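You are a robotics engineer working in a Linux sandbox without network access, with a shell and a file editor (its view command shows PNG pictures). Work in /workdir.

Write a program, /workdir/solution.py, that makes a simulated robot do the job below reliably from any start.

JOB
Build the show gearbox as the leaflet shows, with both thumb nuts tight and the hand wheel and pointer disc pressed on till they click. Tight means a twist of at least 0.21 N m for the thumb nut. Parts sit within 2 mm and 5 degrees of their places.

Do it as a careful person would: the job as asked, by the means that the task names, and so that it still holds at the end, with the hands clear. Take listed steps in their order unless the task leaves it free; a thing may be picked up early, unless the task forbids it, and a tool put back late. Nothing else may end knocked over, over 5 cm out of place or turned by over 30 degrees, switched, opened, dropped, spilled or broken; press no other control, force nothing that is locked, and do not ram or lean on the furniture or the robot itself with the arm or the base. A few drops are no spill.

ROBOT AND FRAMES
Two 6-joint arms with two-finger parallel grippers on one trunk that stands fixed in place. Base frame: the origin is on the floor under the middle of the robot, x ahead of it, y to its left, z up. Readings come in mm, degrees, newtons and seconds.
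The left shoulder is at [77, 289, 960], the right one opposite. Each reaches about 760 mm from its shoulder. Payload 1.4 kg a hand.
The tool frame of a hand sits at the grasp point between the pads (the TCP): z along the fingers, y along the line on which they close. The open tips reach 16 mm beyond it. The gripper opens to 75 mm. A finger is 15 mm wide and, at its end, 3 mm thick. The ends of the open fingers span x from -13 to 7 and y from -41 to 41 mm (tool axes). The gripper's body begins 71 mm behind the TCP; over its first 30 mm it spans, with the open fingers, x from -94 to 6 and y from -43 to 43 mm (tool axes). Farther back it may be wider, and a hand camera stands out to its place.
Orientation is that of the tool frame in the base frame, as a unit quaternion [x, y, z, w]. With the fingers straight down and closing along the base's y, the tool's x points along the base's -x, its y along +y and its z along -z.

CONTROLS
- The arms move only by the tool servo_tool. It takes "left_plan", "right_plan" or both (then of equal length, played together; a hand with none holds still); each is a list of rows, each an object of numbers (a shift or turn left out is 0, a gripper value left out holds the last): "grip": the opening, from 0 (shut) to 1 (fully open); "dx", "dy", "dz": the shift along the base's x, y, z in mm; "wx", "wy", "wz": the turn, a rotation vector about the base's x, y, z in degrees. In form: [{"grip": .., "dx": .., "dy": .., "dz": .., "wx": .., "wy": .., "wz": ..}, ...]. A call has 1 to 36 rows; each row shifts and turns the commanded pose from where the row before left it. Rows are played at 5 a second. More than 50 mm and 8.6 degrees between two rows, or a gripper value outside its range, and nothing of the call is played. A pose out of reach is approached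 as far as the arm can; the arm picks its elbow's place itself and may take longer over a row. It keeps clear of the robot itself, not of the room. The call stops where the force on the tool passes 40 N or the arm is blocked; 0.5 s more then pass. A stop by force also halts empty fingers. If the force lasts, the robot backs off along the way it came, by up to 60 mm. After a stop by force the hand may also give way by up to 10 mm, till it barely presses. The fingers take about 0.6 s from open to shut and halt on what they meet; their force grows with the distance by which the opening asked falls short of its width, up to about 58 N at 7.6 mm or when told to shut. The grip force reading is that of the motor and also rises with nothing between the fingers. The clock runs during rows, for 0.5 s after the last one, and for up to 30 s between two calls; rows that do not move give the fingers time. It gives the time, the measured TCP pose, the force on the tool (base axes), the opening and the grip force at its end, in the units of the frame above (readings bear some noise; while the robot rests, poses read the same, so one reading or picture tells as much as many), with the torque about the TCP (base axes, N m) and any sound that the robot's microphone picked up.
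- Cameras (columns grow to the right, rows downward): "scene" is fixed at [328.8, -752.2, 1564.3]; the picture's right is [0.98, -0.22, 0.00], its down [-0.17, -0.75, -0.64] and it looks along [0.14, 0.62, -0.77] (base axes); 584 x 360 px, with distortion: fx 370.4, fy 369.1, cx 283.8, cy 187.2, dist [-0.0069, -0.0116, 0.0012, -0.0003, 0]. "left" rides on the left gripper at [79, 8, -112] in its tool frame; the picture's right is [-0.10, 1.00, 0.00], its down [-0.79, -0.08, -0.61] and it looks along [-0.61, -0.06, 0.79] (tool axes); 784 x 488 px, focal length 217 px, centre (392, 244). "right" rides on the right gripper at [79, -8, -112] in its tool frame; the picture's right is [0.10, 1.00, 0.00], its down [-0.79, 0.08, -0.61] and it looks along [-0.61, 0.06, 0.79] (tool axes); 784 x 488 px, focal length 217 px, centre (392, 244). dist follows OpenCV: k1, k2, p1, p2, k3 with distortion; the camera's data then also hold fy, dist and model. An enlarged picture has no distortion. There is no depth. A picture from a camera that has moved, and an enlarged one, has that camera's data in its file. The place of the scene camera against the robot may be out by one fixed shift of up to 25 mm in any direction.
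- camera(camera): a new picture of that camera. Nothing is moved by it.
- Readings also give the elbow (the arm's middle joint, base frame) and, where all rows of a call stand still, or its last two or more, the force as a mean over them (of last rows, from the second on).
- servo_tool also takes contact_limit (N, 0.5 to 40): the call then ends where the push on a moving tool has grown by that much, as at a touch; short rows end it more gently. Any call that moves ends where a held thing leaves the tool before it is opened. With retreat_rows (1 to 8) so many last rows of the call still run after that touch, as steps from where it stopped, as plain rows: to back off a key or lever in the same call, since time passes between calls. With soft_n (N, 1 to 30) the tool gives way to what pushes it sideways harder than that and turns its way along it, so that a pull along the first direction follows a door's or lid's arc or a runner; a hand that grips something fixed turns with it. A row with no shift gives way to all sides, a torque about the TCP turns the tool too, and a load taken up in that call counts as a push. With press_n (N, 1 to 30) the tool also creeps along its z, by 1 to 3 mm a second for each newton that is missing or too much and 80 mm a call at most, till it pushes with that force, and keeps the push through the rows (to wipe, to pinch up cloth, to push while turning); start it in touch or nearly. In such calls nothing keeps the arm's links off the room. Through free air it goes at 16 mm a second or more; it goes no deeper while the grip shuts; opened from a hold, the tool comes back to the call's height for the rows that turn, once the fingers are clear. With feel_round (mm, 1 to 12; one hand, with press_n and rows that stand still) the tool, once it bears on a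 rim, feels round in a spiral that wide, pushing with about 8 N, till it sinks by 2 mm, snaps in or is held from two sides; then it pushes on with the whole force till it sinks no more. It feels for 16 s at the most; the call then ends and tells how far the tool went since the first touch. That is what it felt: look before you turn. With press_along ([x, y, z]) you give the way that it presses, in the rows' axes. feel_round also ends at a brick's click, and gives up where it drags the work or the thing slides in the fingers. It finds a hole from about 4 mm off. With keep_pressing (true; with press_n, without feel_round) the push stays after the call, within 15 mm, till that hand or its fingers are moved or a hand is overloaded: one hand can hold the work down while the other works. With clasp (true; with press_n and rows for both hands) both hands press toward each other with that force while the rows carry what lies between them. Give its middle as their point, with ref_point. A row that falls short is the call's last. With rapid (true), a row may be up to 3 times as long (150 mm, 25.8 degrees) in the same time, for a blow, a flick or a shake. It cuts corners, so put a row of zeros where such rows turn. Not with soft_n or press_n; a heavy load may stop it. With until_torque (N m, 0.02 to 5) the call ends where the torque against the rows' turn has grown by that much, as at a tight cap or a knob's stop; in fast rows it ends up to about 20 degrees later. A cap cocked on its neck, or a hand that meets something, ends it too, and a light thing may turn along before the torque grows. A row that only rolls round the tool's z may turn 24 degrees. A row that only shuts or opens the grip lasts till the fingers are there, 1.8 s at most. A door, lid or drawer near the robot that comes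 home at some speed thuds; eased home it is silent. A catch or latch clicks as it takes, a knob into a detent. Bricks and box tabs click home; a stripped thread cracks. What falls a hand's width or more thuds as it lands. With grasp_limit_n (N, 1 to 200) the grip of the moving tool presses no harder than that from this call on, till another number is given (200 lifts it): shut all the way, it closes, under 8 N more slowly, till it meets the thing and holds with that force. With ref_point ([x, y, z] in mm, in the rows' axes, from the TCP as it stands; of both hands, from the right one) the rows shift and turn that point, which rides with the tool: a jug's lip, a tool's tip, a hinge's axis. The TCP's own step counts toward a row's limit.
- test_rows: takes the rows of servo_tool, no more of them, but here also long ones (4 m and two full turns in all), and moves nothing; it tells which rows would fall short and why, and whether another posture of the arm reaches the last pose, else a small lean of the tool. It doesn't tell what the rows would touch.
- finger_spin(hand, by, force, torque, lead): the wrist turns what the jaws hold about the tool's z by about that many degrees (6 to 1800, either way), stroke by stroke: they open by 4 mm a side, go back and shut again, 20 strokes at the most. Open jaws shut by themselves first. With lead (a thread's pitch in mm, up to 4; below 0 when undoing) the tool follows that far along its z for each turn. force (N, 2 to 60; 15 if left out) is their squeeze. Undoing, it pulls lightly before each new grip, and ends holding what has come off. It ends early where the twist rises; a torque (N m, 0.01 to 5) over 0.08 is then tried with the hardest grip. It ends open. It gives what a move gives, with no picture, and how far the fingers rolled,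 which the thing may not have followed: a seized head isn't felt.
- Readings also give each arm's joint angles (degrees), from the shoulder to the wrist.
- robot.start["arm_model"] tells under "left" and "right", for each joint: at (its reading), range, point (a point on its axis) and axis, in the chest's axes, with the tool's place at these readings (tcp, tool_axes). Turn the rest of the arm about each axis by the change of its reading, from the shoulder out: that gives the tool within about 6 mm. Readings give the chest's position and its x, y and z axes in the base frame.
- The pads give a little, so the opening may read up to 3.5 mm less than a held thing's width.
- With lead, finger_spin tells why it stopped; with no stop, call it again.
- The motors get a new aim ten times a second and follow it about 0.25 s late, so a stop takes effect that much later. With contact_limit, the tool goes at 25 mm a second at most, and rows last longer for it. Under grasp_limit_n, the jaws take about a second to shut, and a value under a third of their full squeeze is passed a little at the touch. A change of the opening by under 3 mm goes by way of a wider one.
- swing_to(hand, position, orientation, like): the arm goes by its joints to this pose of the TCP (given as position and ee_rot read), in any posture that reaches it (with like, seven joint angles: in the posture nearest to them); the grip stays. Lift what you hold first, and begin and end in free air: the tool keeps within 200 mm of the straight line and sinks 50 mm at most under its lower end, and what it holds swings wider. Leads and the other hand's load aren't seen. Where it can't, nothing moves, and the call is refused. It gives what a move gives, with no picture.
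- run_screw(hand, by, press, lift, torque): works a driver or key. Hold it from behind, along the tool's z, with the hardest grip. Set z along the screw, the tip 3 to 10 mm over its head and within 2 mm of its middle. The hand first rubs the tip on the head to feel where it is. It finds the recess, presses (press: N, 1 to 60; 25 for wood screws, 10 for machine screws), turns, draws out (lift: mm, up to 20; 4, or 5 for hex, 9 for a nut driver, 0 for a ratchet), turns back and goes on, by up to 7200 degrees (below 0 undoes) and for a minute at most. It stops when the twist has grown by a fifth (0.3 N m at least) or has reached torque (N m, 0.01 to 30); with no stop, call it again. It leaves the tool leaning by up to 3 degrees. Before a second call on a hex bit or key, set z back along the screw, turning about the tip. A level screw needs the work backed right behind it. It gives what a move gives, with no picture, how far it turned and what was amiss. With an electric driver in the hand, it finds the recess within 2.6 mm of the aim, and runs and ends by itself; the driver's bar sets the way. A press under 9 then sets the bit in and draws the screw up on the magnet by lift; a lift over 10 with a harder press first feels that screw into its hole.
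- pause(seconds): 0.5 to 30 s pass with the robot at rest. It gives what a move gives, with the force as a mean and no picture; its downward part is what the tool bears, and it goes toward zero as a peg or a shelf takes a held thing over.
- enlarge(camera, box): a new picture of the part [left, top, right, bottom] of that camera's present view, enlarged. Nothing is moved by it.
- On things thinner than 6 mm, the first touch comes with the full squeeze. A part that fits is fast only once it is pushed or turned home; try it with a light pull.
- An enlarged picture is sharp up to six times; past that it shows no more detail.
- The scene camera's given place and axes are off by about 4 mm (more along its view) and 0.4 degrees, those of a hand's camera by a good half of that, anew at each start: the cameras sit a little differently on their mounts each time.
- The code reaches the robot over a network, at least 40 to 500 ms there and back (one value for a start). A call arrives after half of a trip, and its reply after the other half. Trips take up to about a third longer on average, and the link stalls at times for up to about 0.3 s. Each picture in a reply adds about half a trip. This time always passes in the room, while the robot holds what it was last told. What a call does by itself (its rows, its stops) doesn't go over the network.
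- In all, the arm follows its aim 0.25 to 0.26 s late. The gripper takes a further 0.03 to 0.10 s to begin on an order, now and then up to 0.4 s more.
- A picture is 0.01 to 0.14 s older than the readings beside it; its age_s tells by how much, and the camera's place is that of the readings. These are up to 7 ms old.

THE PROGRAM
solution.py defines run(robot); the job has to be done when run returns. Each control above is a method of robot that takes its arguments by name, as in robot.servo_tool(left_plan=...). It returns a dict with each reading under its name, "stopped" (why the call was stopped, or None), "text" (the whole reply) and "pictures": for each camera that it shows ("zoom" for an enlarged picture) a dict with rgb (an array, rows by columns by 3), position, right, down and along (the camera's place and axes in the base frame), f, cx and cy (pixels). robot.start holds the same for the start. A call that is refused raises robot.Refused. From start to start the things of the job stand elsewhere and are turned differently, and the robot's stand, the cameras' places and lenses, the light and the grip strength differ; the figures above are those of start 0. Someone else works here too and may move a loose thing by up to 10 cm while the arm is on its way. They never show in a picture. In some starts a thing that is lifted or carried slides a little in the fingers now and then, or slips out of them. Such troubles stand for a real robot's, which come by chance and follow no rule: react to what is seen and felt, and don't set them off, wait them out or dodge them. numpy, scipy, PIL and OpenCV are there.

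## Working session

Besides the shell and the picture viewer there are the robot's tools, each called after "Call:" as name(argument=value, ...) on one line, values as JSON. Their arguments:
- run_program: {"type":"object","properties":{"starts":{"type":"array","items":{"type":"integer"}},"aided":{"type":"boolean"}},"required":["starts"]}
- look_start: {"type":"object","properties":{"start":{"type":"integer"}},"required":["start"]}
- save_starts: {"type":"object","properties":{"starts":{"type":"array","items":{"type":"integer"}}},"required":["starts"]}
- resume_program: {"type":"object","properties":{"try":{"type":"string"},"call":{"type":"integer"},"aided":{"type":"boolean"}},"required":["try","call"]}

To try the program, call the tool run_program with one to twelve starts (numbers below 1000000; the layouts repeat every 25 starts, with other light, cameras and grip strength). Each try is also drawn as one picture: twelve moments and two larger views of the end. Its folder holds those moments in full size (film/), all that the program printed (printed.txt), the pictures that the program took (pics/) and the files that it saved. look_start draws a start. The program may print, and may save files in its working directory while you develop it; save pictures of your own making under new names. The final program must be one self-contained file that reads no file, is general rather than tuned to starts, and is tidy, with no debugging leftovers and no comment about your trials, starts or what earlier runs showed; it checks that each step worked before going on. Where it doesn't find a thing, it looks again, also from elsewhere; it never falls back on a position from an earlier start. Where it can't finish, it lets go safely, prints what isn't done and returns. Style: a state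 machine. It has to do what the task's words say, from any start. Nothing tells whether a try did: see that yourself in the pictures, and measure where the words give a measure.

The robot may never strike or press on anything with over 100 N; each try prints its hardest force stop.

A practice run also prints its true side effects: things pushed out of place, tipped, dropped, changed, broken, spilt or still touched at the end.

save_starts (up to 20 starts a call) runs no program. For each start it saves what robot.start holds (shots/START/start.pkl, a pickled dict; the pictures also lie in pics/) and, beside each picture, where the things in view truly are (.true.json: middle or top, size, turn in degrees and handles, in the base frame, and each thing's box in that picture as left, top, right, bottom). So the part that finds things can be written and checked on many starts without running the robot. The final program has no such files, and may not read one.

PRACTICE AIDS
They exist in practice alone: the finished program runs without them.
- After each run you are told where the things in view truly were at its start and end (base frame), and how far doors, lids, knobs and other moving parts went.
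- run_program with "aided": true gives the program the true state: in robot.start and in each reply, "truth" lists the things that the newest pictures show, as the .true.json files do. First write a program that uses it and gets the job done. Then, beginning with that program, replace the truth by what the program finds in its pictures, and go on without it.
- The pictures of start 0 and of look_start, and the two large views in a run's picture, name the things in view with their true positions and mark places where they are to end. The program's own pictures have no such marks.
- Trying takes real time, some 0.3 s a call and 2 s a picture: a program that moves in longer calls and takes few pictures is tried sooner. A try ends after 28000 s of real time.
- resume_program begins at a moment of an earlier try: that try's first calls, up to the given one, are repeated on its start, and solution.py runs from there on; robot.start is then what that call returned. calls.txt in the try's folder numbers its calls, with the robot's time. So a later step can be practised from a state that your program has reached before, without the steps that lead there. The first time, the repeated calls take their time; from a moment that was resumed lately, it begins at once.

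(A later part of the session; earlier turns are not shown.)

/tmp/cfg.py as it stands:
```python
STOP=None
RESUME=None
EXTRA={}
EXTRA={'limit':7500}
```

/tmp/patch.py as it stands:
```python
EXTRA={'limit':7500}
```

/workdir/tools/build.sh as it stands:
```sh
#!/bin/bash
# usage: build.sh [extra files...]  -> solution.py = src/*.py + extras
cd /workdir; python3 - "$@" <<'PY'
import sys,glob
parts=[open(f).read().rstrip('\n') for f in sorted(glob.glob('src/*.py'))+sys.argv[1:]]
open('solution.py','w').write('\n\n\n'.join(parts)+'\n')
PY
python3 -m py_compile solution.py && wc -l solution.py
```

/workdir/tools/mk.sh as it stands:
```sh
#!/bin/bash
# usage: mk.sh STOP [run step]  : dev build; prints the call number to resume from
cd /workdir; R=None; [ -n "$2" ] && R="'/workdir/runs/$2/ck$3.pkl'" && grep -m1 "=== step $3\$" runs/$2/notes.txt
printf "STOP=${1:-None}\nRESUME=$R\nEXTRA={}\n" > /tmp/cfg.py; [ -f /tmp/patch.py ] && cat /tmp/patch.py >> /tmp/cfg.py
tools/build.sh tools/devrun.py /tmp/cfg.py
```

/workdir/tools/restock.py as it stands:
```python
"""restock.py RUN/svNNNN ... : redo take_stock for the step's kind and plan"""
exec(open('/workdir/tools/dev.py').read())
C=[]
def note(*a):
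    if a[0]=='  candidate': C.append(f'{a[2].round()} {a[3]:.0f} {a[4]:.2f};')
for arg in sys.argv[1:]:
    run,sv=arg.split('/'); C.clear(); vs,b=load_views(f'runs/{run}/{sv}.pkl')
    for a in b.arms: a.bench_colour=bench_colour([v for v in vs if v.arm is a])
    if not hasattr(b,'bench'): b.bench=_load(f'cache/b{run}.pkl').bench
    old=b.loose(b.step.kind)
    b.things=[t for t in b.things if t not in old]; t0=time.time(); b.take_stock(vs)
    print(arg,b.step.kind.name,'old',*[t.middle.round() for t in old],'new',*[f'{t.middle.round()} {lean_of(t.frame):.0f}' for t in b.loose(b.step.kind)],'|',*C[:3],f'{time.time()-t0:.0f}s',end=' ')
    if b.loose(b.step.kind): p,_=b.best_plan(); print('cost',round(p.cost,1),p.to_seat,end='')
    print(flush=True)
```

```bash
cd /workdir && export OMP_NUM_THREADS=1; (timeout 570 python3 tools/restock.py 023_start20/sv0590 022_start100/sv0234 022_start100/sv0357 022_start101/sv0428 022_start101/sv0524 022_start101/sv0705 022_start102/sv0277 022_start102/sv0375 022_start102/sv0837 022_start103/sv0235 022_start105/sv0231 > /tmp/p1.txt 2>&1 &  timeout 570 python3 tools/restock.py 022_start108/sv0414 022_start108/sv0535 022_start108/sv0631 022_start109/sv0352 022_start109/sv0450 022_start110/sv0660 022_start110/sv0749 022_start110/sv0846 022_start113/sv0377 022_start113/sv0742 022_start113/sv0865 022_start116/sv0442 > /tmp/p2.txt 2>&1; wait); cat /tmp/p1.txt /tmp/p2.txt
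```

```text
023_start20/sv0590 bush old [ 618. -467.  754.] new [ 619. -467.  752.] 57 | [ 619. -467.  752.] 57 1.26; [ 618. -467.  754.] 90 1.25; [ 622. -473.  747.] 180 0.97; 5s cost 20.7 False
022_start100/sv0234 short spacer old [696. 109. 747.] [ 520. -115.  746.] new [ 520. -115.  746.] 0 [697. 109. 746.] 0 | [ 520. -115.  746.] 0 1.54; [697. 109. 746.] 0 1.51; [692. 110. 748.] 90 1.27; 5s cost 3.5 True
022_start100/sv0357 input pinion old [ 806. -508.  753.] new [548. -25. 752.] 100 | [548. -25. 752.] 100 1.14; 17s cost inf True
022_start101/sv0428 output gear old [ 517. -566.  759.] new [ 517. -566.  759.] 0 | [ 517. -566.  759.] 0 1.41; 9s cost 3.8 True
022_start101/sv0524 pillar old [ 424. -460.  759.] [371. -82. 759.] new [ 423. -461.  759.] 0 [371. -82. 759.] 0 | [ 423. -461.  759.] 0 1.45; [371. -82. 759.] 0 1.36; [ 797. -557.  750.] 90 0.96; 10s cost 2.4 True
022_start101/sv0705 bush old [ 520. -160.  746.] new [ 520. -160.  746.] 0 | [ 520. -160.  746.] 0 1.16; [ 521. -163.  747.] 180 0.92; 4s cost 3.1 True
022_start102/sv0277 short spacer old [639. 257. 746.] [ 604. -115.  746.] new [ 604. -115.  746.] 0 [639. 257. 746.] 0 | [ 604. -115.  746.] 0 1.51; [639. 257. 746.] 0 1.51; [ 602. -115.  747.] 90 1.29; 5s cost 4.8 True
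022_start102/sv0375 long spacer old [612. -77. 748.] new [612. -77. 748.] 90 | [612. -77. 748.] 90 1.49; 5s cost 24.9 False
022_start102/sv0837 thumb nut old [382. -63. 748.] new [382. -63. 748.] 0 | [382. -63. 748.] 0 1.55; [383. -63. 751.] 47 1.17; [ 804. -466.  754.] 90 1.01; 17s cost 2.3 True
022_start103/sv0235 shaft old [551. 212. 774.] [693.  48. 745.] new [551. 212. 774.] 0 [693.  48. 745.] 90 | [693.  48. 745.] 90 1.19; [671. 318. 744.] 90 0.95; 9s cost 2.6 True
022_start105/sv0231 shaft old [625. 177. 744.] new [629.  -6. 745.] 90 | [629.  -6. 745.] 90 1.17; [625. 177. 744.] 90 1.03; 10s cost inf True
022_start108/sv0414 output gear old [ 332. -304.  759.] new [ 332. -304.  759.] 0 | [ 332. -304.  759.] 0 1.51; [ 800. -391.  758.] 127 0.90; 8s cost 2.6 True
022_start108/sv0535 pillar old [ 525. -148.  759.] new [ 525. -148.  759.] 0 | [ 525. -148.  759.] 0 1.49; [ 796. -404.  750.] 90 1.10; [436. 641. 750.] 90 0.98; 10s cost 3.6 True
022_start108/sv0631 bridge plate old [729. -98. 742.] new [344.  46. 755.] 1 | [344.  46. 755.] 1 1.55; 16s cost 3.7 True
022_start109/sv0352 input pinion old [ 517. -128.  772.] new [ 517. -128.  772.] 0 | [ 517. -128.  772.] 0 1.45; 11s cost 3.7 True
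022_start109/sv0450 blue double gear old [ 515. -263.  751.] new [ 515. -263.  752.] 179 | [ 515. -263.  752.] 179 1.08; 6s cost inf True
022_start110/sv0660 thumb nut old [ 524. -261.  747.] new [ 524. -261.  747.] 1 | [ 524. -261.  747.] 1 1.51; [ 523. -261.  753.] 89 1.18; [ 524. -262.  751.] 47 1.13; 21s cost 2.4 True
022_start110/sv0749 hand wheel old [ 501. -341.  760.] new [ 501. -341.  760.] 1 | [ 501. -341.  760.] 1 1.68; 4s cost 2.0 True
022_start110/sv0846 pointer disc old [ 370. -352.  749.] new [ 370. -352.  749.] 1 | [ 370. -352.  749.] 1 1.50; 3s cost 1.9 True
022_start113/sv0377 yellow double gear old [484. -49. 752.] new [484. -49. 752.] 0 | [484. -49. 752.] 0 1.60; 7s cost 2.6 True
022_start113/sv0742 thumb nut old [ 488. -152.  747.] new [ 488. -152.  747.] 0 | [ 488. -152.  747.] 0 1.59; [ 491. -155.  748.] 179 1.21; [ 859. -262.  754.] 90 1.00; 20s cost 2.4 True
022_start113/sv0865 pointer disc old [ 392. -324.  750.] new [ 392. -324.  750.] 1 | [ 392. -324.  750.] 1 1.66; 3s cost 1.8 True
022_start116/sv0442 short spacer old new | 3s 
```

```bash
cd /workdir && echo "EXTRA={'limit':5000,'skip':1}" > /tmp/patch.py && tools/final.sh /tmp/final_check.py; tools/mk.sh
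```

```text
undefined set()
unused {'__init__', '_', '__lt__'} set()
1941 lines
2053 solution.py
```

Call:
run_program(starts=[123,148,121,130,20,124,125,106,134,138])

```text
start 123: the program ran to its end; ended at 1350 s after 809 calls; force stops 0; side effects: none; picture: runs/024_start123/film.png
truly, at the start (base frame, mm): steel shaft middle [482.0, 104.0, 774.0], turned -54.0 degrees; steel shaft middle [505.0, 71.0, 774.0], turned -54.0 degrees; steel shaft middle [529.0, 39.0, 774.0], turned -54.0 degrees; steel shaft middle [553.0, 7.0, 774.0], turned -54.0 degrees; input pinion middle [758.0, -180.0, 772.0], turned -96.0 degrees; double gear middle [736.0, -536.0, 752.0], turned 131.0 degrees; double gear middle [435.0, 230.0, 752.0], turned 125.0 degrees; output gear middle [498.0, -472.0, 759.0], turned -170.0 degrees; short spacer middle [545.0, 197.0, 746.0], turned -115.0 degrees; short spacer middle [367.0, -153.0, 746.0], turned 158.0 degrees; long spacer middle [745.0, 95.0, 752.0], turned -105.0 degrees; bridge plate middle [463.0, -231.0, 755.0], turned -88.0 degrees; pillar middle [368.0, -329.0, 759.0], turned 159.0 degrees; flanged bush middle [425.0, -474.0, 747.0], turned -24.0 degrees; pillar middle [395.0, -101.0, 759.0], turned -144.0 degrees; flanged bush middle [578.0, -513.0, 747.0], turned 84.0 degrees
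truly, at the end (base frame, mm): steel shaft middle [556.0, -250.0, 774.0], turned -92.0 degrees; steel shaft middle [556.0, -210.0, 774.0], turned -88.0 degrees; steel shaft middle [555.0, -170.0, 774.0], turned -76.0 degrees; input pinion middle [555.0, -130.0, 788.0], turned -85.0 degrees; double gear middle [555.0, -170.0, 768.0], turned -112.0 degrees; double gear middle [556.0, -210.0, 781.0], turned 80.0 degrees; output gear middle [556.0, -251.0, 800.0], turned -93.0 degrees; short spacer middle [555.0, -170.0, 787.0], turned -171.0 degrees; short spacer middle [555.0, -210.0, 762.0], turned 146.0 degrees; long spacer middle [556.0, -250.0, 768.0], turned -168.0 degrees; bridge plate middle [556.0, -190.0, 797.0], turned -90.0 degrees; pillar middle [555.0, -82.0, 775.0], turned -173.0 degrees; flanged bush middle [556.0, -130.0, 801.0], turned 35.0 degrees; pillar middle [555.0, -298.0, 775.0], turned -98.0 degrees; flanged bush middle [556.0, -250.0, 801.0], turned 87.0 degrees; thumb nut middle [555.0, -82.0, 815.0], turned 72.0 degrees
shaft: the hand doesn't get there
short spacer: not where it was
The gearbox is built.
steps done 22 real 2536 cpu 226 MB 313

start 148: the program ran to its end; ended at 2053 s after 976 calls; force stops 0; side effects: none; picture: runs/024_start148/film.png
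truly, at the start (base frame, mm): steel shaft middle [482.0, 104.0, 774.0], turned -54.0 degrees; steel shaft middle [505.0, 71.0, 774.0], turned -54.0 degrees; steel shaft middle [529.0, 39.0, 774.0], turned -54.0 degrees; steel shaft middle [553.0, 7.0, 774.0], turned -54.0 degrees; input pinion middle [758.0, -180.0, 772.0], turned -96.0 degrees; double gear middle [736.0, -536.0, 752.0], turned 131.0 degrees; double gear middle [435.0, 230.0, 752.0], turned 125.0 degrees; output gear middle [498.0, -472.0, 759.0], turned -170.0 degrees; short spacer middle [545.0, 197.0, 746.0], turned -115.0 degrees; short spacer middle [367.0, -153.0, 746.0], turned 158.0 degrees; long spacer middle [745.0, 95.0, 752.0], turned -105.0 degrees; bridge plate middle [463.0, -231.0, 755.0], turned -88.0 degrees; pillar middle [368.0, -329.0, 759.0], turned 159.0 degrees; flanged bush middle [425.0, -474.0, 747.0], turned -24.0 degrees; pillar middle [395.0, -101.0, 759.0], turned -144.0 degrees; flanged bush middle [578.0, -513.0, 747.0], turned 84.0 degrees
truly, at the end (base frame, mm): steel shaft middle [555.0, -250.0, 774.0], turned -90.0 degrees; steel shaft middle [555.0, -210.0, 774.0], turned -91.0 degrees; steel shaft middle [555.0, -170.0, 774.0], turned -75.0 degrees; steel shaft middle [555.0, -130.0, 774.0], turned -59.0 degrees; input pinion middle [403.0, 148.0, 772.0], turned -52.0 degrees; double gear middle [477.0, -23.0, 752.0], turned 175.0 degrees; double gear middle [435.0, 230.0, 752.0], turned 125.0 degrees; output gear middle [498.0, -472.0, 759.0], turned -170.0 degrees; short spacer middle [545.0, 197.0, 746.0], turned -115.0 degrees; short spacer middle [555.0, -210.0, 762.0], turned 142.0 degrees; long spacer middle [745.0, 95.0, 752.0], turned -105.0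 degrees; bridge plate middle [463.0, -231.0, 755.0], turned -88.0 degrees; pillar middle [368.0, -329.0, 759.0], turned 159.0 degrees; flanged bush middle [425.0, -474.0, 747.0], turned -24.0 degrees; pillar middle [395.0, -101.0, 759.0], turned -144.0 degrees; flanged bush middle [578.0, -513.0, 747.0], turned 84.0 degrees
shaft: not where it was
shaft: not where it was
shaft: not where it was
shaft: not where it was
shaft: not where it was
long spacer: no grasp reaches it
long spacer: not where it was
long spacer: not where it was
long spacer: no grasp reaches it
long spacer: not where it was
long spacer: not where it was
long spacer: no grasp reaches it
long spacer: not where it was
long spacer: not where it was
Not done: fit the long spacer, fit the input pinion, fit the blue double gear, fit the yellow double gear, fit the short spacer, fit the output gear, fit the pillar, fit the pillar, fit the bridge plate, fit the bush, fit the bush, fit the thumb nut, tighten the thumb nut, fit the thumb nut, tighten the thumb nut, press on the hand wheel, press on the pointer disc.
steps done 5 real 2612 cpu 382 MB 303

start 121: the program ran to its end; ended at 1184 s after 764 calls; force stops 0; side effects: none; picture: runs/024_start121/film.png
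truly, at the start (base frame, mm): steel shaft middle [513.0, -3.0, 774.0], turned -88.0 degrees; steel shaft middle [515.0, -43.0, 774.0], turned -88.0 degrees; steel shaft middle [517.0, -83.0, 774.0], turned -88.0 degrees; input pinion middle [581.0, -175.0, 772.0], turned -59.0 degrees; double gear middle [252.0, -636.0, 752.0], turned 55.0 degrees; double gear middle [265.0, -22.0, 752.0], turned -86.0 degrees; output gear middle [418.0, -602.0, 759.0], turned 159.0 degrees; short spacer middle [462.0, 109.0, 746.0], turned 1.0 degrees; short spacer middle [375.0, 91.0, 746.0], turned 0.0 degrees; long spacer middle [459.0, -15.0, 752.0], turned -13.0 degrees; bridge plate middle [245.0, -285.0, 755.0], turned -89.0 degrees; pillar middle [215.0, -458.0, 759.0], turned 85.0 degrees; flanged bush middle [567.0, -466.0, 747.0], turned 49.0 degrees; pillar middle [381.0, -424.0, 759.0], turned -29.0 degrees; flanged bush middle [568.0, -354.0, 747.0], turned -170.0 degrees; thumb nut middle [306.0, -260.0, 747.0], turned 73.0 degrees
truly, at the end (base frame, mm): input pinion middle [406.0, -180.0, 788.0], turned -51.0 degrees; double gear middle [405.0, -220.0, 768.0], turned -145.0 degrees; double gear middle [406.0, -260.0, 781.0], turned -144.0 degrees; output gear middle [406.0, -300.0, 800.0], turned -165.0 degrees; bridge plate middle [406.0, -240.0, 797.0], turned -90.0 degrees; pillar middle [405.0, -132.0, 775.0], turned -155.0 degrees; flanged bush middle [406.0, -300.0, 801.0], turned 66.0 degrees; pillar middle [405.0, -348.0, 775.0], turned -85.0 degrees; flanged bush middle [405.0, -180.0, 801.0], turned -141.0 degrees; thumb nut middle [405.0, -132.0, 815.0], turned 86.0 degrees; thumb nut middle [405.0, -348.0, 815.0], turned -18.0 degrees; hand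 wheel middle [405.0, -180.0, 830.0], turned -149.0 degrees; pointer disc middle [406.0, -300.0, 819.0], turned 12.0 degrees; locating pin middle [280.0, 510.0, 766.0], turned -90.0 degrees; screw holder middle [280.0, 450.0, 749.0], turned -90.0 degrees; t-handle hex key middle [450.0, 363.0, 801.0], turned 0.0 degrees
bridge plate: it doesn't go in
bridge plate: it doesn't go in
bridge plate: it doesn't go in
The gearbox is built.
steps done 22 real 2850 cpu 121 MB 304

start 130: the program ran to its end; ended at 851 s after 619 calls; force stops 0; side effects: none; picture: runs/024_start130/film.png
truly, at the start (base frame, mm): steel shaft middle [514.0, 78.0, 774.0], turned -62.0 degrees; steel shaft middle [533.0, 42.0, 774.0], turned -62.0 degrees; steel shaft middle [552.0, 7.0, 774.0], turned -62.0 degrees; steel shaft middle [570.0, -28.0, 774.0], turned -62.0 degrees; input pinion middle [204.0, -184.0, 772.0], turned 89.0 degrees; double gear middle [411.0, -377.0, 752.0], turned -146.0 degrees; double gear middle [433.0, 122.0, 752.0], turned -139.0 degrees; output gear middle [248.0, -551.0, 759.0], turned -29.0 degrees; short spacer middle [306.0, 12.0, 746.0], turned 20.0 degrees; short spacer middle [278.0, -50.0, 746.0], turned -15.0 degrees; long spacer middle [516.0, 184.0, 752.0], turned -23.0 degrees; bridge plate middle [273.0, -211.0, 755.0], turned -93.0 degrees; pillar middle [406.0, -18.0, 759.0], turned 61.0 degrees; flanged bush middle [281.0, -461.0, 747.0], turned 90.0 degrees; pillar middle [229.0, -39.0, 759.0], turned 22.0 degrees; flanged bush middle [475.0, -471.0, 747.0], turned -161.0 degrees
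truly, at the end (base frame, mm): steel shaft middle [406.0, -250.0, 774.0], turned -87.0 degrees; steel shaft middle [405.0, -210.0, 774.0], turned -90.0 degrees; steel shaft middle [405.0, -170.0, 774.0], turned -90.0 degrees; input pinion middle [405.0, -130.0, 788.0], turned 123.0 degrees; double gear middle [405.0, -170.0, 768.0], turned -48.0 degrees; double gear middle [405.0, -210.0, 781.0], turned -161.0 degrees; output gear middle [406.0, -250.0, 800.0], turned 33.0 degrees; short spacer middle [405.0, -210.0, 762.0], turned -20.0 degrees; long spacer middle [405.0, -250.0, 768.0], turned -68.0 degrees; bridge plate middle [406.0, -190.0, 797.0], turned -90.0 degrees; pillar middle [405.0, -298.0, 775.0], turned -56.0 degrees; flanged bush middle [406.0, -130.0, 801.0], turned 163.0 degrees; pillar middle [405.0, -82.0, 775.0], turned -22.0 degrees; flanged bush middle [406.0, -250.0, 801.0], turned -100.0 degrees; thumb nut middle [405.0, -82.0, 815.0], turned 72.0 degrees; thumb nut middle [405.0, -298.0, 815.0], turned -72.0 degrees
The gearbox is built.
steps done 22 real 1923 cpu 129 MB 305

start 20: the program ran to its end; ended at 870 s after 674 calls; force stops 0; side effects: none; picture: runs/024_start20/film.png
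truly, at the start (base frame, mm): steel shaft middle [585.0, 179.0, 774.0], turned -110.0 degrees; steel shaft middle [571.0, 141.0, 774.0], turned -110.0 degrees; steel shaft middle [558.0, 104.0, 774.0], turned -110.0 degrees; steel shaft middle [544.0, 66.0, 774.0], turned -110.0 degrees; input pinion middle [544.0, 247.0, 772.0], turned -179.0 degrees; double gear middle [449.0, -369.0, 752.0], turned -163.0 degrees; double gear middle [587.0, -99.0, 752.0], turned 40.0 degrees; output gear middle [347.0, -458.0, 759.0], turned 21.0 degrees; short spacer middle [674.0, 121.0, 746.0], turned 146.0 degrees; short spacer middle [288.0, -45.0, 746.0], turned -125.0 degrees; long spacer middle [343.0, 85.0, 752.0], turned -93.0 degrees; bridge plate middle [354.0, -216.0, 755.0], turned -96.0 degrees; pillar middle [254.0, -111.0, 759.0], turned -76.0 degrees; flanged bush middle [644.0, -424.0, 747.0], turned -41.0 degrees; pillar middle [557.0, -224.0, 759.0], turned -107.0 degrees; flanged bush middle [450.0, -499.0, 747.0], turned 130.0 degrees
truly, at the end (base frame, mm): steel shaft middle [455.0, -120.0, 774.0], turned -148.0 degrees; steel shaft middle [455.0, -160.0, 774.0], turned -134.0 degrees; input pinion middle [455.0, -79.0, 788.0], turned 149.0 degrees; double gear middle [455.0, -120.0, 768.0], turned -61.0 degrees; double gear middle [456.0, -160.0, 781.0], turned 34.0 degrees; output gear middle [456.0, -200.0, 800.0], turned 103.0 degrees; short spacer middle [455.0, -120.0, 787.0], turned 143.0 degrees; short spacer middle [455.0, -160.0, 762.0], turned -155.0 degrees; long spacer middle [455.0, -200.0, 768.0], turned -138.0 degrees; bridge plate middle [455.0, -139.0, 797.0], turned -90.0 degrees; pillar middle [455.0, -31.0, 775.0], turned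 -110.0 degrees; flanged bush middle [456.0, -199.0, 801.0], turned -15.0 degrees; pillar middle [455.0, -248.0, 775.0], turned -30.0 degrees; flanged bush middle [456.0, -79.0, 801.0], turned 180.0 degrees; thumb nut middle [455.0, -32.0, 815.0], turned -35.0 degrees; thumb nut middle [455.0, -248.0, 815.0], turned 140.0 degrees
The gearbox is built.
steps done 22 real 1938 cpu 170 MB 310

start 124: the program ran to its end; ended at 976 s after 706 calls; force stops 0; side effects: none; picture: runs/024_start124/film.png
truly, at the start (base frame, mm): steel shaft middle [481.0, 58.0, 774.0], turned -90.0 degrees; steel shaft middle [481.0, 18.0, 774.0], turned -90.0 degrees; steel shaft middle [481.0, -22.0, 774.0], turned -90.0 degrees; steel shaft middle [482.0, -62.0, 774.0], turned -90.0 degrees; input pinion middle [407.0, 11.0, 772.0], turned -71.0 degrees; double gear middle [297.0, -508.0, 752.0], turned -148.0 degrees; double gear middle [318.0, 40.0, 752.0], turned 84.0 degrees; output gear middle [367.0, -633.0, 759.0], turned -178.0 degrees; short spacer middle [330.0, -179.0, 746.0], turned -116.0 degrees; short spacer middle [302.0, -23.0, 746.0], turned -50.0 degrees; long spacer middle [402.0, 60.0, 752.0], turned -111.0 degrees; bridge plate middle [240.0, -182.0, 755.0], turned -96.0 degrees; pillar middle [397.0, -443.0, 759.0], turned -133.0 degrees; flanged bush middle [239.0, -675.0, 747.0], turned 101.0 degrees; pillar middle [494.0, -428.0, 759.0], turned -112.0 degrees; flanged bush middle [538.0, -300.0, 747.0], turned -147.0 degrees
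truly, at the end (base frame, mm): steel shaft middle [405.0, -220.0, 774.0], turned -105.0 degrees; input pinion middle [406.0, -180.0, 788.0], turned -99.0 degrees; double gear middle [405.0, -220.0, 768.0], turned -17.0 degrees; double gear middle [405.0, -260.0, 781.0], turned 43.0 degrees; output gear middle [406.0, -300.0, 800.0], turned -124.0 degrees; bridge plate middle [406.0, -240.0, 797.0], turned -90.0 degrees; pillar middle [405.0, -132.0, 775.0], turned -86.0 degrees; flanged bush middle [406.0, -180.0, 801.0], turned -168.0 degrees; pillar middle [405.0, -348.0, 775.0], turned -170.0 degrees; flanged bush middle [406.0, -300.0, 801.0], turned -151.0 degrees; thumb nut middle [405.0, -132.0, 815.0], turned 112.0 degrees; thumb nut middle [405.0, -348.0, 815.0], turned -109.0 degrees; hand wheel middle [406.0, -180.0, 830.0], turned -16.0 degrees; pointer disc middle [406.0, -300.0, 819.0], turned -3.0 degrees; locating pin middle [280.0, 470.0, 766.0], turned -90.0 degrees; socket screw middle [280.0, 430.0, 758.0], turned -90.0 degrees
long spacer: not where it was
The gearbox is built.
steps done 22 real 2165 cpu 132 MB 308

start 125: the program ran to its end; ended at 957 s after 662 calls; force stops 0; side effects: none; picture: runs/024_start125/film.png
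truly, at the start (base frame, mm): steel shaft middle [525.0, 182.0, 774.0], turned -100.0 degrees; steel shaft middle [518.0, 142.0, 774.0], turned -100.0 degrees; steel shaft middle [511.0, 103.0, 774.0], turned -100.0 degrees; steel shaft middle [503.0, 64.0, 774.0], turned -100.0 degrees; input pinion middle [602.0, 95.0, 772.0], turned 93.0 degrees; double gear middle [603.0, -135.0, 752.0], turned 166.0 degrees; double gear middle [402.0, 268.0, 752.0], turned -122.0 degrees; output gear middle [344.0, -463.0, 759.0], turned -119.0 degrees; short spacer middle [606.0, -9.0, 746.0], turned -148.0 degrees; short spacer middle [701.0, 115.0, 746.0], turned 83.0 degrees; long spacer middle [402.0, 75.0, 752.0], turned 120.0 degrees; bridge plate middle [299.0, -216.0, 755.0], turned -100.0 degrees; pillar middle [470.0, -304.0, 759.0], turned 117.0 degrees; flanged bush middle [351.0, -47.0, 747.0], turned 76.0 degrees; pillar middle [482.0, -426.0, 759.0], turned 78.0 degrees; flanged bush middle [497.0, -371.0, 747.0], turned 105.0 degrees
truly, at the end (base frame, mm): steel shaft middle [455.0, -120.0, 774.0], turned -137.0 degrees; steel shaft middle [456.0, -200.0, 774.0], turned -133.0 degrees; steel shaft middle [455.0, -160.0, 774.0], turned -124.0 degrees; input pinion middle [455.0, -79.0, 788.0], turned 64.0 degrees; double gear middle [455.0, -120.0, 768.0], turned -137.0 degrees; double gear middle [456.0, -160.0, 781.0], turned -167.0 degrees; output gear middle [456.0, -200.0, 800.0], turned -66.0 degrees; short spacer middle [455.0, -160.0, 762.0], turned -161.0 degrees; short spacer middle [455.0, -120.0, 787.0], turned 84.0 degrees; long spacer middle [455.0, -200.0, 768.0], turned 88.0 degrees; bridge plate middle [455.0, -139.0, 797.0], turned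 -90.0 degrees; pillar middle [455.0, -248.0, 775.0], turned -168.0 degrees; flanged bush middle [456.0, -79.0, 801.0], turned 64.0 degrees; pillar middle [455.0, -32.0, 775.0], turned 125.0 degrees; flanged bush middle [456.0, -199.0, 801.0], turned 135.0 degrees; thumb nut middle [455.0, -32.0, 815.0], turned -15.0 degrees
hand wheel: the hand doesn't get there
The gearbox is built.
steps done 22 real 2140 cpu 180 MB 308

start 106: the program ran to its end; ended at 876 s after 644 calls; force stops 0; side effects: none; picture: runs/024_start106/film.png
truly, at the start (base frame, mm): steel shaft middle [507.0, 193.0, 774.0], turned -72.0 degrees; steel shaft middle [520.0, 155.0, 774.0], turned -72.0 degrees; steel shaft middle [532.0, 117.0, 774.0], turned -72.0 degrees; steel shaft middle [544.0, 79.0, 774.0], turned -72.0 degrees; input pinion middle [367.0, 83.0, 772.0], turned 107.0 degrees; double gear middle [371.0, -476.0, 752.0], turned -46.0 degrees; double gear middle [377.0, 294.0, 752.0], turned -1.0 degrees; output gear middle [627.0, -316.0, 759.0], turned -100.0 degrees; short spacer middle [346.0, 156.0, 746.0], turned 142.0 degrees; short spacer middle [452.0, 146.0, 746.0], turned 151.0 degrees; long spacer middle [601.0, -90.0, 752.0], turned 147.0 degrees; bridge plate middle [357.0, -87.0, 755.0], turned -102.0 degrees; pillar middle [431.0, -168.0, 759.0], turned -77.0 degrees; flanged bush middle [404.0, -404.0, 747.0], turned 78.0 degrees; pillar middle [656.0, -114.0, 759.0], turned 66.0 degrees; flanged bush middle [551.0, -405.0, 747.0], turned 15.0 degrees
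truly, at the end (base frame, mm): steel shaft middle [505.0, -70.0, 774.0], turned -104.0 degrees; steel shaft middle [505.0, -110.0, 774.0], turned -92.0 degrees; steel shaft middle [505.0, -150.0, 774.0], turned -88.0 degrees; input pinion middle [506.0, -29.0, 788.0], turned 83.0 degrees; double gear middle [505.0, -70.0, 768.0], turned 59.0 degrees; double gear middle [506.0, -110.0, 781.0], turned -47.0 degrees; output gear middle [505.0, -150.0, 800.0], turned -78.0 degrees; short spacer middle [505.0, -110.0, 762.0], turned 112.0 degrees; short spacer middle [505.0, -70.0, 787.0], turned 136.0 degrees; long spacer middle [505.0, -150.0, 768.0], turned 145.0 degrees; bridge plate middle [506.0, -90.0, 797.0], turned -90.0 degrees; pillar middle [505.0, 18.0, 775.0], turned -78.0 degrees; flanged bush middle [506.0, -29.0, 801.0], turned 122.0 degrees; pillar middle [505.0, -198.0, 775.0], turned 99.0 degrees; flanged bush middle [506.0, -150.0, 801.0], turned 42.0 degrees; thumb nut middle [505.0, -198.0, 815.0], turned 178.0 degrees
The gearbox is built.
steps done 22 real 1968 cpu 171 MB 306

start 134: the program ran to its end; ended at 932 s after 643 calls; force stops 0; side effects: none; picture: runs/024_start134/film.png
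truly, at the start (base frame, mm): steel shaft middle [505.0, 94.0, 774.0], turned -106.0 degrees; steel shaft middle [494.0, 55.0, 774.0], turned -106.0 degrees; steel shaft middle [483.0, 17.0, 774.0], turned -106.0 degrees; steel shaft middle [472.0, -22.0, 774.0], turned -106.0 degrees; input pinion middle [644.0, -120.0, 772.0], turned 80.0 degrees; double gear middle [561.0, -316.0, 752.0], turned -15.0 degrees; double gear middle [665.0, 15.0, 752.0], turned 17.0 degrees; output gear middle [514.0, -456.0, 759.0], turned 33.0 degrees; short spacer middle [567.0, 80.0, 746.0], turned 32.0 degrees; short spacer middle [266.0, 42.0, 746.0], turned 161.0 degrees; long spacer middle [387.0, 160.0, 752.0], turned -143.0 degrees; bridge plate middle [362.0, -214.0, 755.0], turned -91.0 degrees; pillar middle [310.0, -431.0, 759.0], turned -65.0 degrees; flanged bush middle [284.0, -206.0, 747.0], turned 5.0 degrees; pillar middle [571.0, -541.0, 759.0], turned 24.0 degrees; flanged bush middle [645.0, -258.0, 747.0], turned 89.0 degrees
truly, at the end (base frame, mm): steel shaft middle [456.0, -250.0, 774.0], turned -136.0 degrees; steel shaft middle [455.0, -210.0, 774.0], turned -140.0 degrees; steel shaft middle [455.0, -170.0, 774.0], turned -122.0 degrees; input pinion middle [455.0, -130.0, 788.0], turned 79.0 degrees; double gear middle [455.0, -170.0, 768.0], turned 78.0 degrees; double gear middle [456.0, -210.0, 781.0], turned -5.0 degrees; output gear middle [456.0, -250.0, 800.0], turned 55.0 degrees; short spacer middle [455.0, -210.0, 762.0], turned 7.0 degrees; short spacer middle [455.0, -170.0, 787.0], turned 121.0 degrees; long spacer middle [456.0, -250.0, 768.0], turned 174.0 degrees; bridge plate middle [456.0, -190.0, 797.0], turned -90.0 degrees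; pillar middle [455.0, -298.0, 775.0], turned -113.0 degrees; flanged bush middle [456.0, -250.0, 801.0], turned -26.0 degrees; pillar middle [455.0, -82.0, 775.0], turned 67.0 degrees; flanged bush middle [456.0, -130.0, 801.0], turned 104.0 degrees; thumb nut middle [455.0, -82.0, 815.0], turned 82.0 degrees
shaft: it doesn't go in
The gearbox is built.
steps done 22 real 2081 cpu 157 MB 305

start 138: the program ran to its end; ended at 949 s after 643 calls; force stops 0; side effects: none; picture: runs/024_start138/film.png
truly, at the start (base frame, mm): steel shaft middle [436.0, 308.0, 774.0], turned -92.0 degrees; steel shaft middle [434.0, 268.0, 774.0], turned -92.0 degrees; steel shaft middle [432.0, 229.0, 774.0], turned -92.0 degrees; steel shaft middle [431.0, 189.0, 774.0], turned -92.0 degrees; input pinion middle [336.0, 288.0, 772.0], turned -35.0 degrees; double gear middle [431.0, -253.0, 752.0], turned 144.0 degrees; double gear middle [525.0, -51.0, 752.0], turned -145.0 degrees; output gear middle [318.0, -285.0, 759.0], turned 57.0 degrees; short spacer middle [324.0, 166.0, 746.0], turned 10.0 degrees; short spacer middle [254.0, 374.0, 746.0], turned 18.0 degrees; long spacer middle [272.0, 315.0, 752.0], turned -46.0 degrees; bridge plate middle [243.0, -21.0, 755.0], turned -78.0 degrees; pillar middle [589.0, -368.0, 759.0], turned 119.0 degrees; flanged bush middle [324.0, -6.0, 747.0], turned 120.0 degrees; pillar middle [308.0, -391.0, 759.0], turned 46.0 degrees; flanged bush middle [256.0, -389.0, 747.0], turned 25.0 degrees
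truly, at the end (base frame, mm): steel shaft middle [405.0, -60.0, 774.0], turned -133.0 degrees; steel shaft middle [405.0, -20.0, 774.0], turned -123.0 degrees; input pinion middle [405.0, 20.0, 788.0], turned -82.0 degrees; double gear middle [405.0, -20.0, 768.0], turned -146.0 degrees; double gear middle [405.0, -60.0, 781.0], turned -128.0 degrees; output gear middle [406.0, -99.0, 800.0], turned 85.0 degrees; long spacer middle [405.0, -100.0, 768.0], turned -90.0 degrees; bridge plate middle [405.0, -39.0, 797.0], turned -90.0 degrees; pillar middle [405.0, -148.0, 775.0], turned -155.0 degrees; flanged bush middle [406.0, 21.0, 801.0], turned 122.0 degrees; pillar middle [405.0, 68.0, 775.0], turned 140.0 degrees; flanged bush middle [406.0, -99.0, 801.0], turned 115.0 degrees; thumb nut middle [405.0, -148.0, 815.0], turned 38.0 degrees; thumb nut middle [405.0, 68.0, 815.0], turned -39.0 degrees; hand wheel middle [405.0, 20.0, 830.0], turned -105.0 degrees; pointer disc middle [406.0, -100.0, 819.0], turned -114.0 degrees
The gearbox is built.
steps done 22 real 2078 cpu 109 MB 311
```

```bash
cd /workdir; cat tools/n.sh tools/w.sh; grep -E "plan|hover|SETBACK|errors|stock" runs/024_start148/notes.txt | cut -c1-230 | head -70
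```

```text
#!/bin/bash
# usage: n.sh run [grep -v patterns] : compact notes
r=$1; shift; grep -v -E -e '-- ' ${1:+-e "$1"} /workdir/runs/$r/notes.txt | sed 's/^\[\([0-9]*\) [0-9]*s\]/\1/; s/  */ /g; s/\[ /[/g; s/ \]/]/g' | cut -c1-220
#!/bin/bash
# usage: w.sh run from to [exclude] : notes between two call numbers
/workdir/tools/n.sh $1 "${4:-candidate}" | awk -v a=$2 -v b=$3 '$1>=a && $1<=b' | cut -c1-${W:-170}
[60 448s] errors [ 1.7   0.44  0.32 -3.16  1.96 -0.03  0.04  0.01  0.21  0.44 -6.59 -5.94  1.43 -0.06 -0.95 -0.   -0.05  0.02  0.09] [1.9 1.7 0.2] [-0.1   0.77  0.19  2.32  4.59 -1.64  0.04  0.01  0.38  0.48  2.89  3.13 -1.18 -0.0
[60 452s] stock shaft holder 0.90; bridge plate 0.82; base 0.78; thumb nut 0.95; hand wheel 0.96; pointer disc 0.92; yellow double gear 0.87; bush 0.86; pillar 0.94; pillar 0.93; thumb nut 0.91; short spacer 0.85; long spacer 0.85
[60 457s] plan long spacer [745.97  76.16 752.44] left [-18.06  60.5 ] [-33.07  60.48] 26.35 ('RELAY', array([470., -40., 740.]), np.float64(8.537736462515939e-07))
[62 479s] hover [-1.51 -4.03  0.15 -0.02 -0.    0.03] 0.05
[62 479s] SETBACK shaft not where it was
[114 581s] stock shaft holder 0.94; bridge plate 0.85; base 0.76; thumb nut 0.93; hand wheel 0.94; pointer disc 0.87; yellow double gear 0.86; bush 0.88; pillar 0.94; pillar 0.94; thumb nut 0.93; short spacer 0.85; output gear 0.8
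[114 590s] plan long spacer [746.25  76.42 752.19] left [-18.04  60.5 ] [-33.75  60.59] 26.98 ('RELAY', array([470., -40., 740.]), np.float64(0.0))
[116 600s] hover [-0.89 -1.94 -0.05  0.01 -0.01  0.14] 0.07
[116 600s] SETBACK shaft not where it was
[168 701s] stock shaft holder 0.93; bridge plate 0.87; base 0.79; thumb nut 0.79; hand wheel 0.95; pointer disc 0.91; yellow double gear 0.87; bush 0.88; pillar 0.94; pillar 0.95; thumb nut 0.90; short spacer 0.84; output gear 0.8
[168 708s] plan long spacer [746.76  76.89 752.04] left [-17.99  60.5 ] [-33.3   60.45] 28.46 ('RELAY', array([470., -40., 740.]), np.float64(0.0))
[170 719s] hover [-0.72 -2.14  0.19  0.    0.01  0.21] 0.18
[170 719s] SETBACK shaft not where it was
[222 827s] stock shaft holder 0.97; bridge plate 0.85; base 0.75; thumb nut 0.86; hand wheel 0.96; pointer disc 0.89; yellow double gear 0.89; bush 0.87; pillar 0.95; pillar 0.93; thumb nut 0.91; short spacer 0.84; output gear 0.8
[222 834s] plan long spacer [746.84  76.54 751.96] left [-18.02  60.5 ] [-32.34  60.48] 29.84 ('RELAY', array([470., -40., 740.]), np.float64(0.0))
[224 847s] hover [-0.42 -1.1  -0.17  0.01 -0.    0.17] 0.06
[224 847s] SETBACK shaft not where it was
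[276 956s] stock shaft holder 0.94; bridge plate 0.85; base 0.76; thumb nut 0.94; hand wheel 0.93; pointer disc 0.88; yellow double gear 0.86; bush 0.87; pillar 0.93; pillar 0.95; thumb nut 0.92; short spacer 0.86; output gear 0.8
[276 964s] plan long spacer [746.37  76.66 752.05] left [-18.02  60.5 ] [-33.67  60.6 ] 27.17 ('RELAY', array([470., -40., 740.]), np.float64(8.537736462515939e-07))
[278 975s] hover [-1.25 -2.55  0.06  0.01 -0.01  0.14] 0.03
[278 975s] SETBACK shaft not where it was
[330 1079s] stock shaft holder 0.93; bridge plate 0.87; base 0.79; thumb nut 0.78; hand wheel 0.95; pointer disc 0.91; yellow double gear 0.86; bush 0.88; pillar 0.93; pillar 0.95; thumb nut 0.90; short spacer 0.84; output gear 0.
[330 1087s] plan input pinion [ 752.86 -199.11  772.43] right [ 8.29 55.  ] [53.64 54.94] 19.79 ('RELAY', array([400., 130., 740.]), np.float64(0.0))
[332 1098s] hover [ 0.45 -0.51 -0.07 -0.09 -0.05  1.52] 0.8
[350 1137s] plan blue double gear [ 722.52 -555.67  751.93] right [-31.1  58. ] [12.43 57.9 ] 21.42 ('RELAY', array([470., -40., 740.]), np.float64(1.2074182697257333e-06))
[353 1148s] hover [ 0.   -0.43  0.44 -0.18 -0.03  0.29] 0.7
[373 1192s] plan thumb nut [ 702.16 -140.53  747.02] right [13.95 44.  ] [-1.66 43.88] 7.87 ('RELAY', array([ 390., -280.,  740.]), np.float64(0.0))
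[376 1202s] hover [ 0.63 -0.79  0.18  0.08  0.06  0.43] 0.76
[394 1241s] plan shaft [550.87  -7.83 774.  ] right [30.77 28.  ] [24.49 28.09] 3.44 
[397 1252s] hover [ 0.18 -0.59 -0.07  0.07 -0.01 -0.01] 1.0
[418 1293s] plan shaft [527.91  24.93 774.  ] right [34.78 28.  ] [13.52 28.1 ] 3.38 
[421 1302s] hover [ 0.58 -0.73  0.01  0.09  0.05  0.08] 0.99
[465 1377s] plan shaft [504.95  57.68 774.  ] right [38.8 28. ] [ 2.39 28.12] 3.4 
[467 1385s] hover [ 0.1  -0.55 -0.07  0.12 -0.04  0.1 ] 0.97
[490 1428s] plan shaft [481.99  90.44 774.  ] right [42.78 28.  ] [ 6.53 28.16] 3.44 
[492 1435s] hover [ 0.08 -0.42 -0.08  0.19 -0.04  0.01] 0.98
[517 1478s] plan short spacer [ 361.32 -163.7   746.5 ] right [24.36 12.  ] [ 7.49 12.05] 3.45 
[519 1485s] hover [ 0.05  0.02  0.   -0.02  0.07 -0.  ] 0.87
[551 1538s] SETBACK long spacer no grasp reaches it
[602 1644s] stock shaft holder 0.94; bridge plate 0.84; base 0.78; thumb nut 0.94; hand wheel 0.96; pointer disc 0.88; yellow double gear 0.88; bush 0.87; pillar 0.94; pillar 0.92; thumb nut 0.89; output gear 0.84; bush 0.82; shor
[602 1665s] plan long spacer [746.28  76.61 752.32] left [-18.03  60.5 ] [-62.44  60.53] 35.38 ('RELAY', array([ 380., -210.,  740.]), np.float64(0.0))
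[604 1681s] hover [-1.52 -2.93  0.05  0.01 -0.01  0.14] 0.03
[604 1681s] SETBACK long spacer not where it was
[656 1784s] stock shaft holder 0.79; bridge plate 0.84; base 0.77; thumb nut 0.93; hand wheel 0.93; pointer disc 0.89; yellow double gear 0.87; bush 0.87; pillar 0.94; pillar 0.94; thumb nut 0.91; output gear 0.86; bush 0.82; shor
[656 1805s] plan long spacer [746.25  76.49 752.03] left [-18.03  60.5 ] [-63.28  60.66] 35.49 ('RELAY', array([ 380., -210.,  740.]), np.float64(0.0))
[658 1826s] hover [-1.56 -0.32 -0.57 -0.    0.    0.44] 0.25
[658 1826s] SETBACK long spacer not where it was
[710 1938s] stock shaft holder 0.87; bridge plate 0.86; base 0.80; thumb nut 0.81; hand wheel 0.95; pointer disc 0.91; yellow double gear 0.87; bush 0.87; pillar 0.95; pillar 0.96; thumb nut 0.91; output gear 0.84; bush 0.79; shor
[710 1949s] SETBACK long spacer no grasp reaches it
[760 2053s] stock shaft holder 0.89; bridge plate 0.84; base 0.78; thumb nut 0.84; hand wheel 0.95; pointer disc 0.88; yellow double gear 0.87; bush 0.87; pillar 0.95; pillar 0.92; thumb nut 0.88; output gear 0.84; bush 0.81; shor
[760 2076s] plan long spacer [746.82  76.96 752.11] left [-17.99  60.5 ] [-62.57  60.54] 37.33 ('RELAY', array([ 380., -210.,  740.]), np.float64(8.537736462515939e-07))
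[762 2095s] hover [ 0.38 -1.07  0.68  0.    0.01  0.01] 0.03
[762 2095s] SETBACK long spacer not where it was
[814 2190s] stock shaft holder 0.95; bridge plate 0.84; base 0.77; thumb nut 0.94; hand wheel 0.94; pointer disc 0.87; yellow double gear 0.87; bush 0.88; pillar 0.93; pillar 0.95; thumb nut 0.91; output gear 0.86; bush 0.80; shor
[814 2212s] plan long spacer [746.34  76.88 752.27] left [-18.01  60.5 ] [-63.9   60.59] 35.33 ('RELAY', array([ 380., -210.,  740.]), np.float64(0.0))
[816 2226s] hover [ 0.37  0.53  0.15  0.   -0.    0.  ] 0.03
[816 2226s] SETBACK long spacer not where it was
[868 2316s] stock shaft holder 0.87; bridge plate 0.87; base 0.79; thumb nut 0.79; hand wheel 0.95; pointer disc 0.89; yellow double gear 0.87; bush 0.88; pillar 0.94; pillar 0.95; thumb nut 0.88; output gear 0.83; bush 0.78; shor
[868 2327s] SETBACK long spacer no grasp reaches it
[918 2429s] stock shaft holder 0.88; bridge plate 0.85; base 0.78; thumb nut 0.85; hand wheel 0.96; pointer disc 0.88; yellow double gear 0.88; bush 0.88; pillar 0.95; pillar 0.92; thumb nut 0.88; output gear 0.84; bush 0.82; shor
[918 2449s] plan long spacer [747.15  77.16 752.08] left [-17.96  60.5 ] [-62.76  60.47] 39.41 ('RELAY', array([ 380., -210.,  740.]), np.float64(8.537736462515939e-07))
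[920 2466s] hover [-1.27 -2.55  0.05  0.02 -0.01  0.23] 0.07
[920 2466s] SETBACK long spacer not where it was
[972 2569s] stock shaft holder 0.89; bridge plate 0.85; base 0.77; thumb nut 0.93; hand wheel 0.95; pointer disc 0.89; yellow double gear 0.87; bush 0.87; pillar 0.94; pillar 0.94; thumb nut 0.93; output gear 0.84; bush 0.84; shor
[972 2588s] plan long spacer [746.76  76.59 751.94] left [-18.02  60.5 ] [-63.24  60.63] 37.79 ('RELAY', array([ 380., -210.,  740.]), np.float64(0.0))
[974 2606s] hover [-1.22 -2.33  0.11  0.01 -0.    0.1 ] 0.07
[974 2606s] SETBACK long spacer not where it was
```

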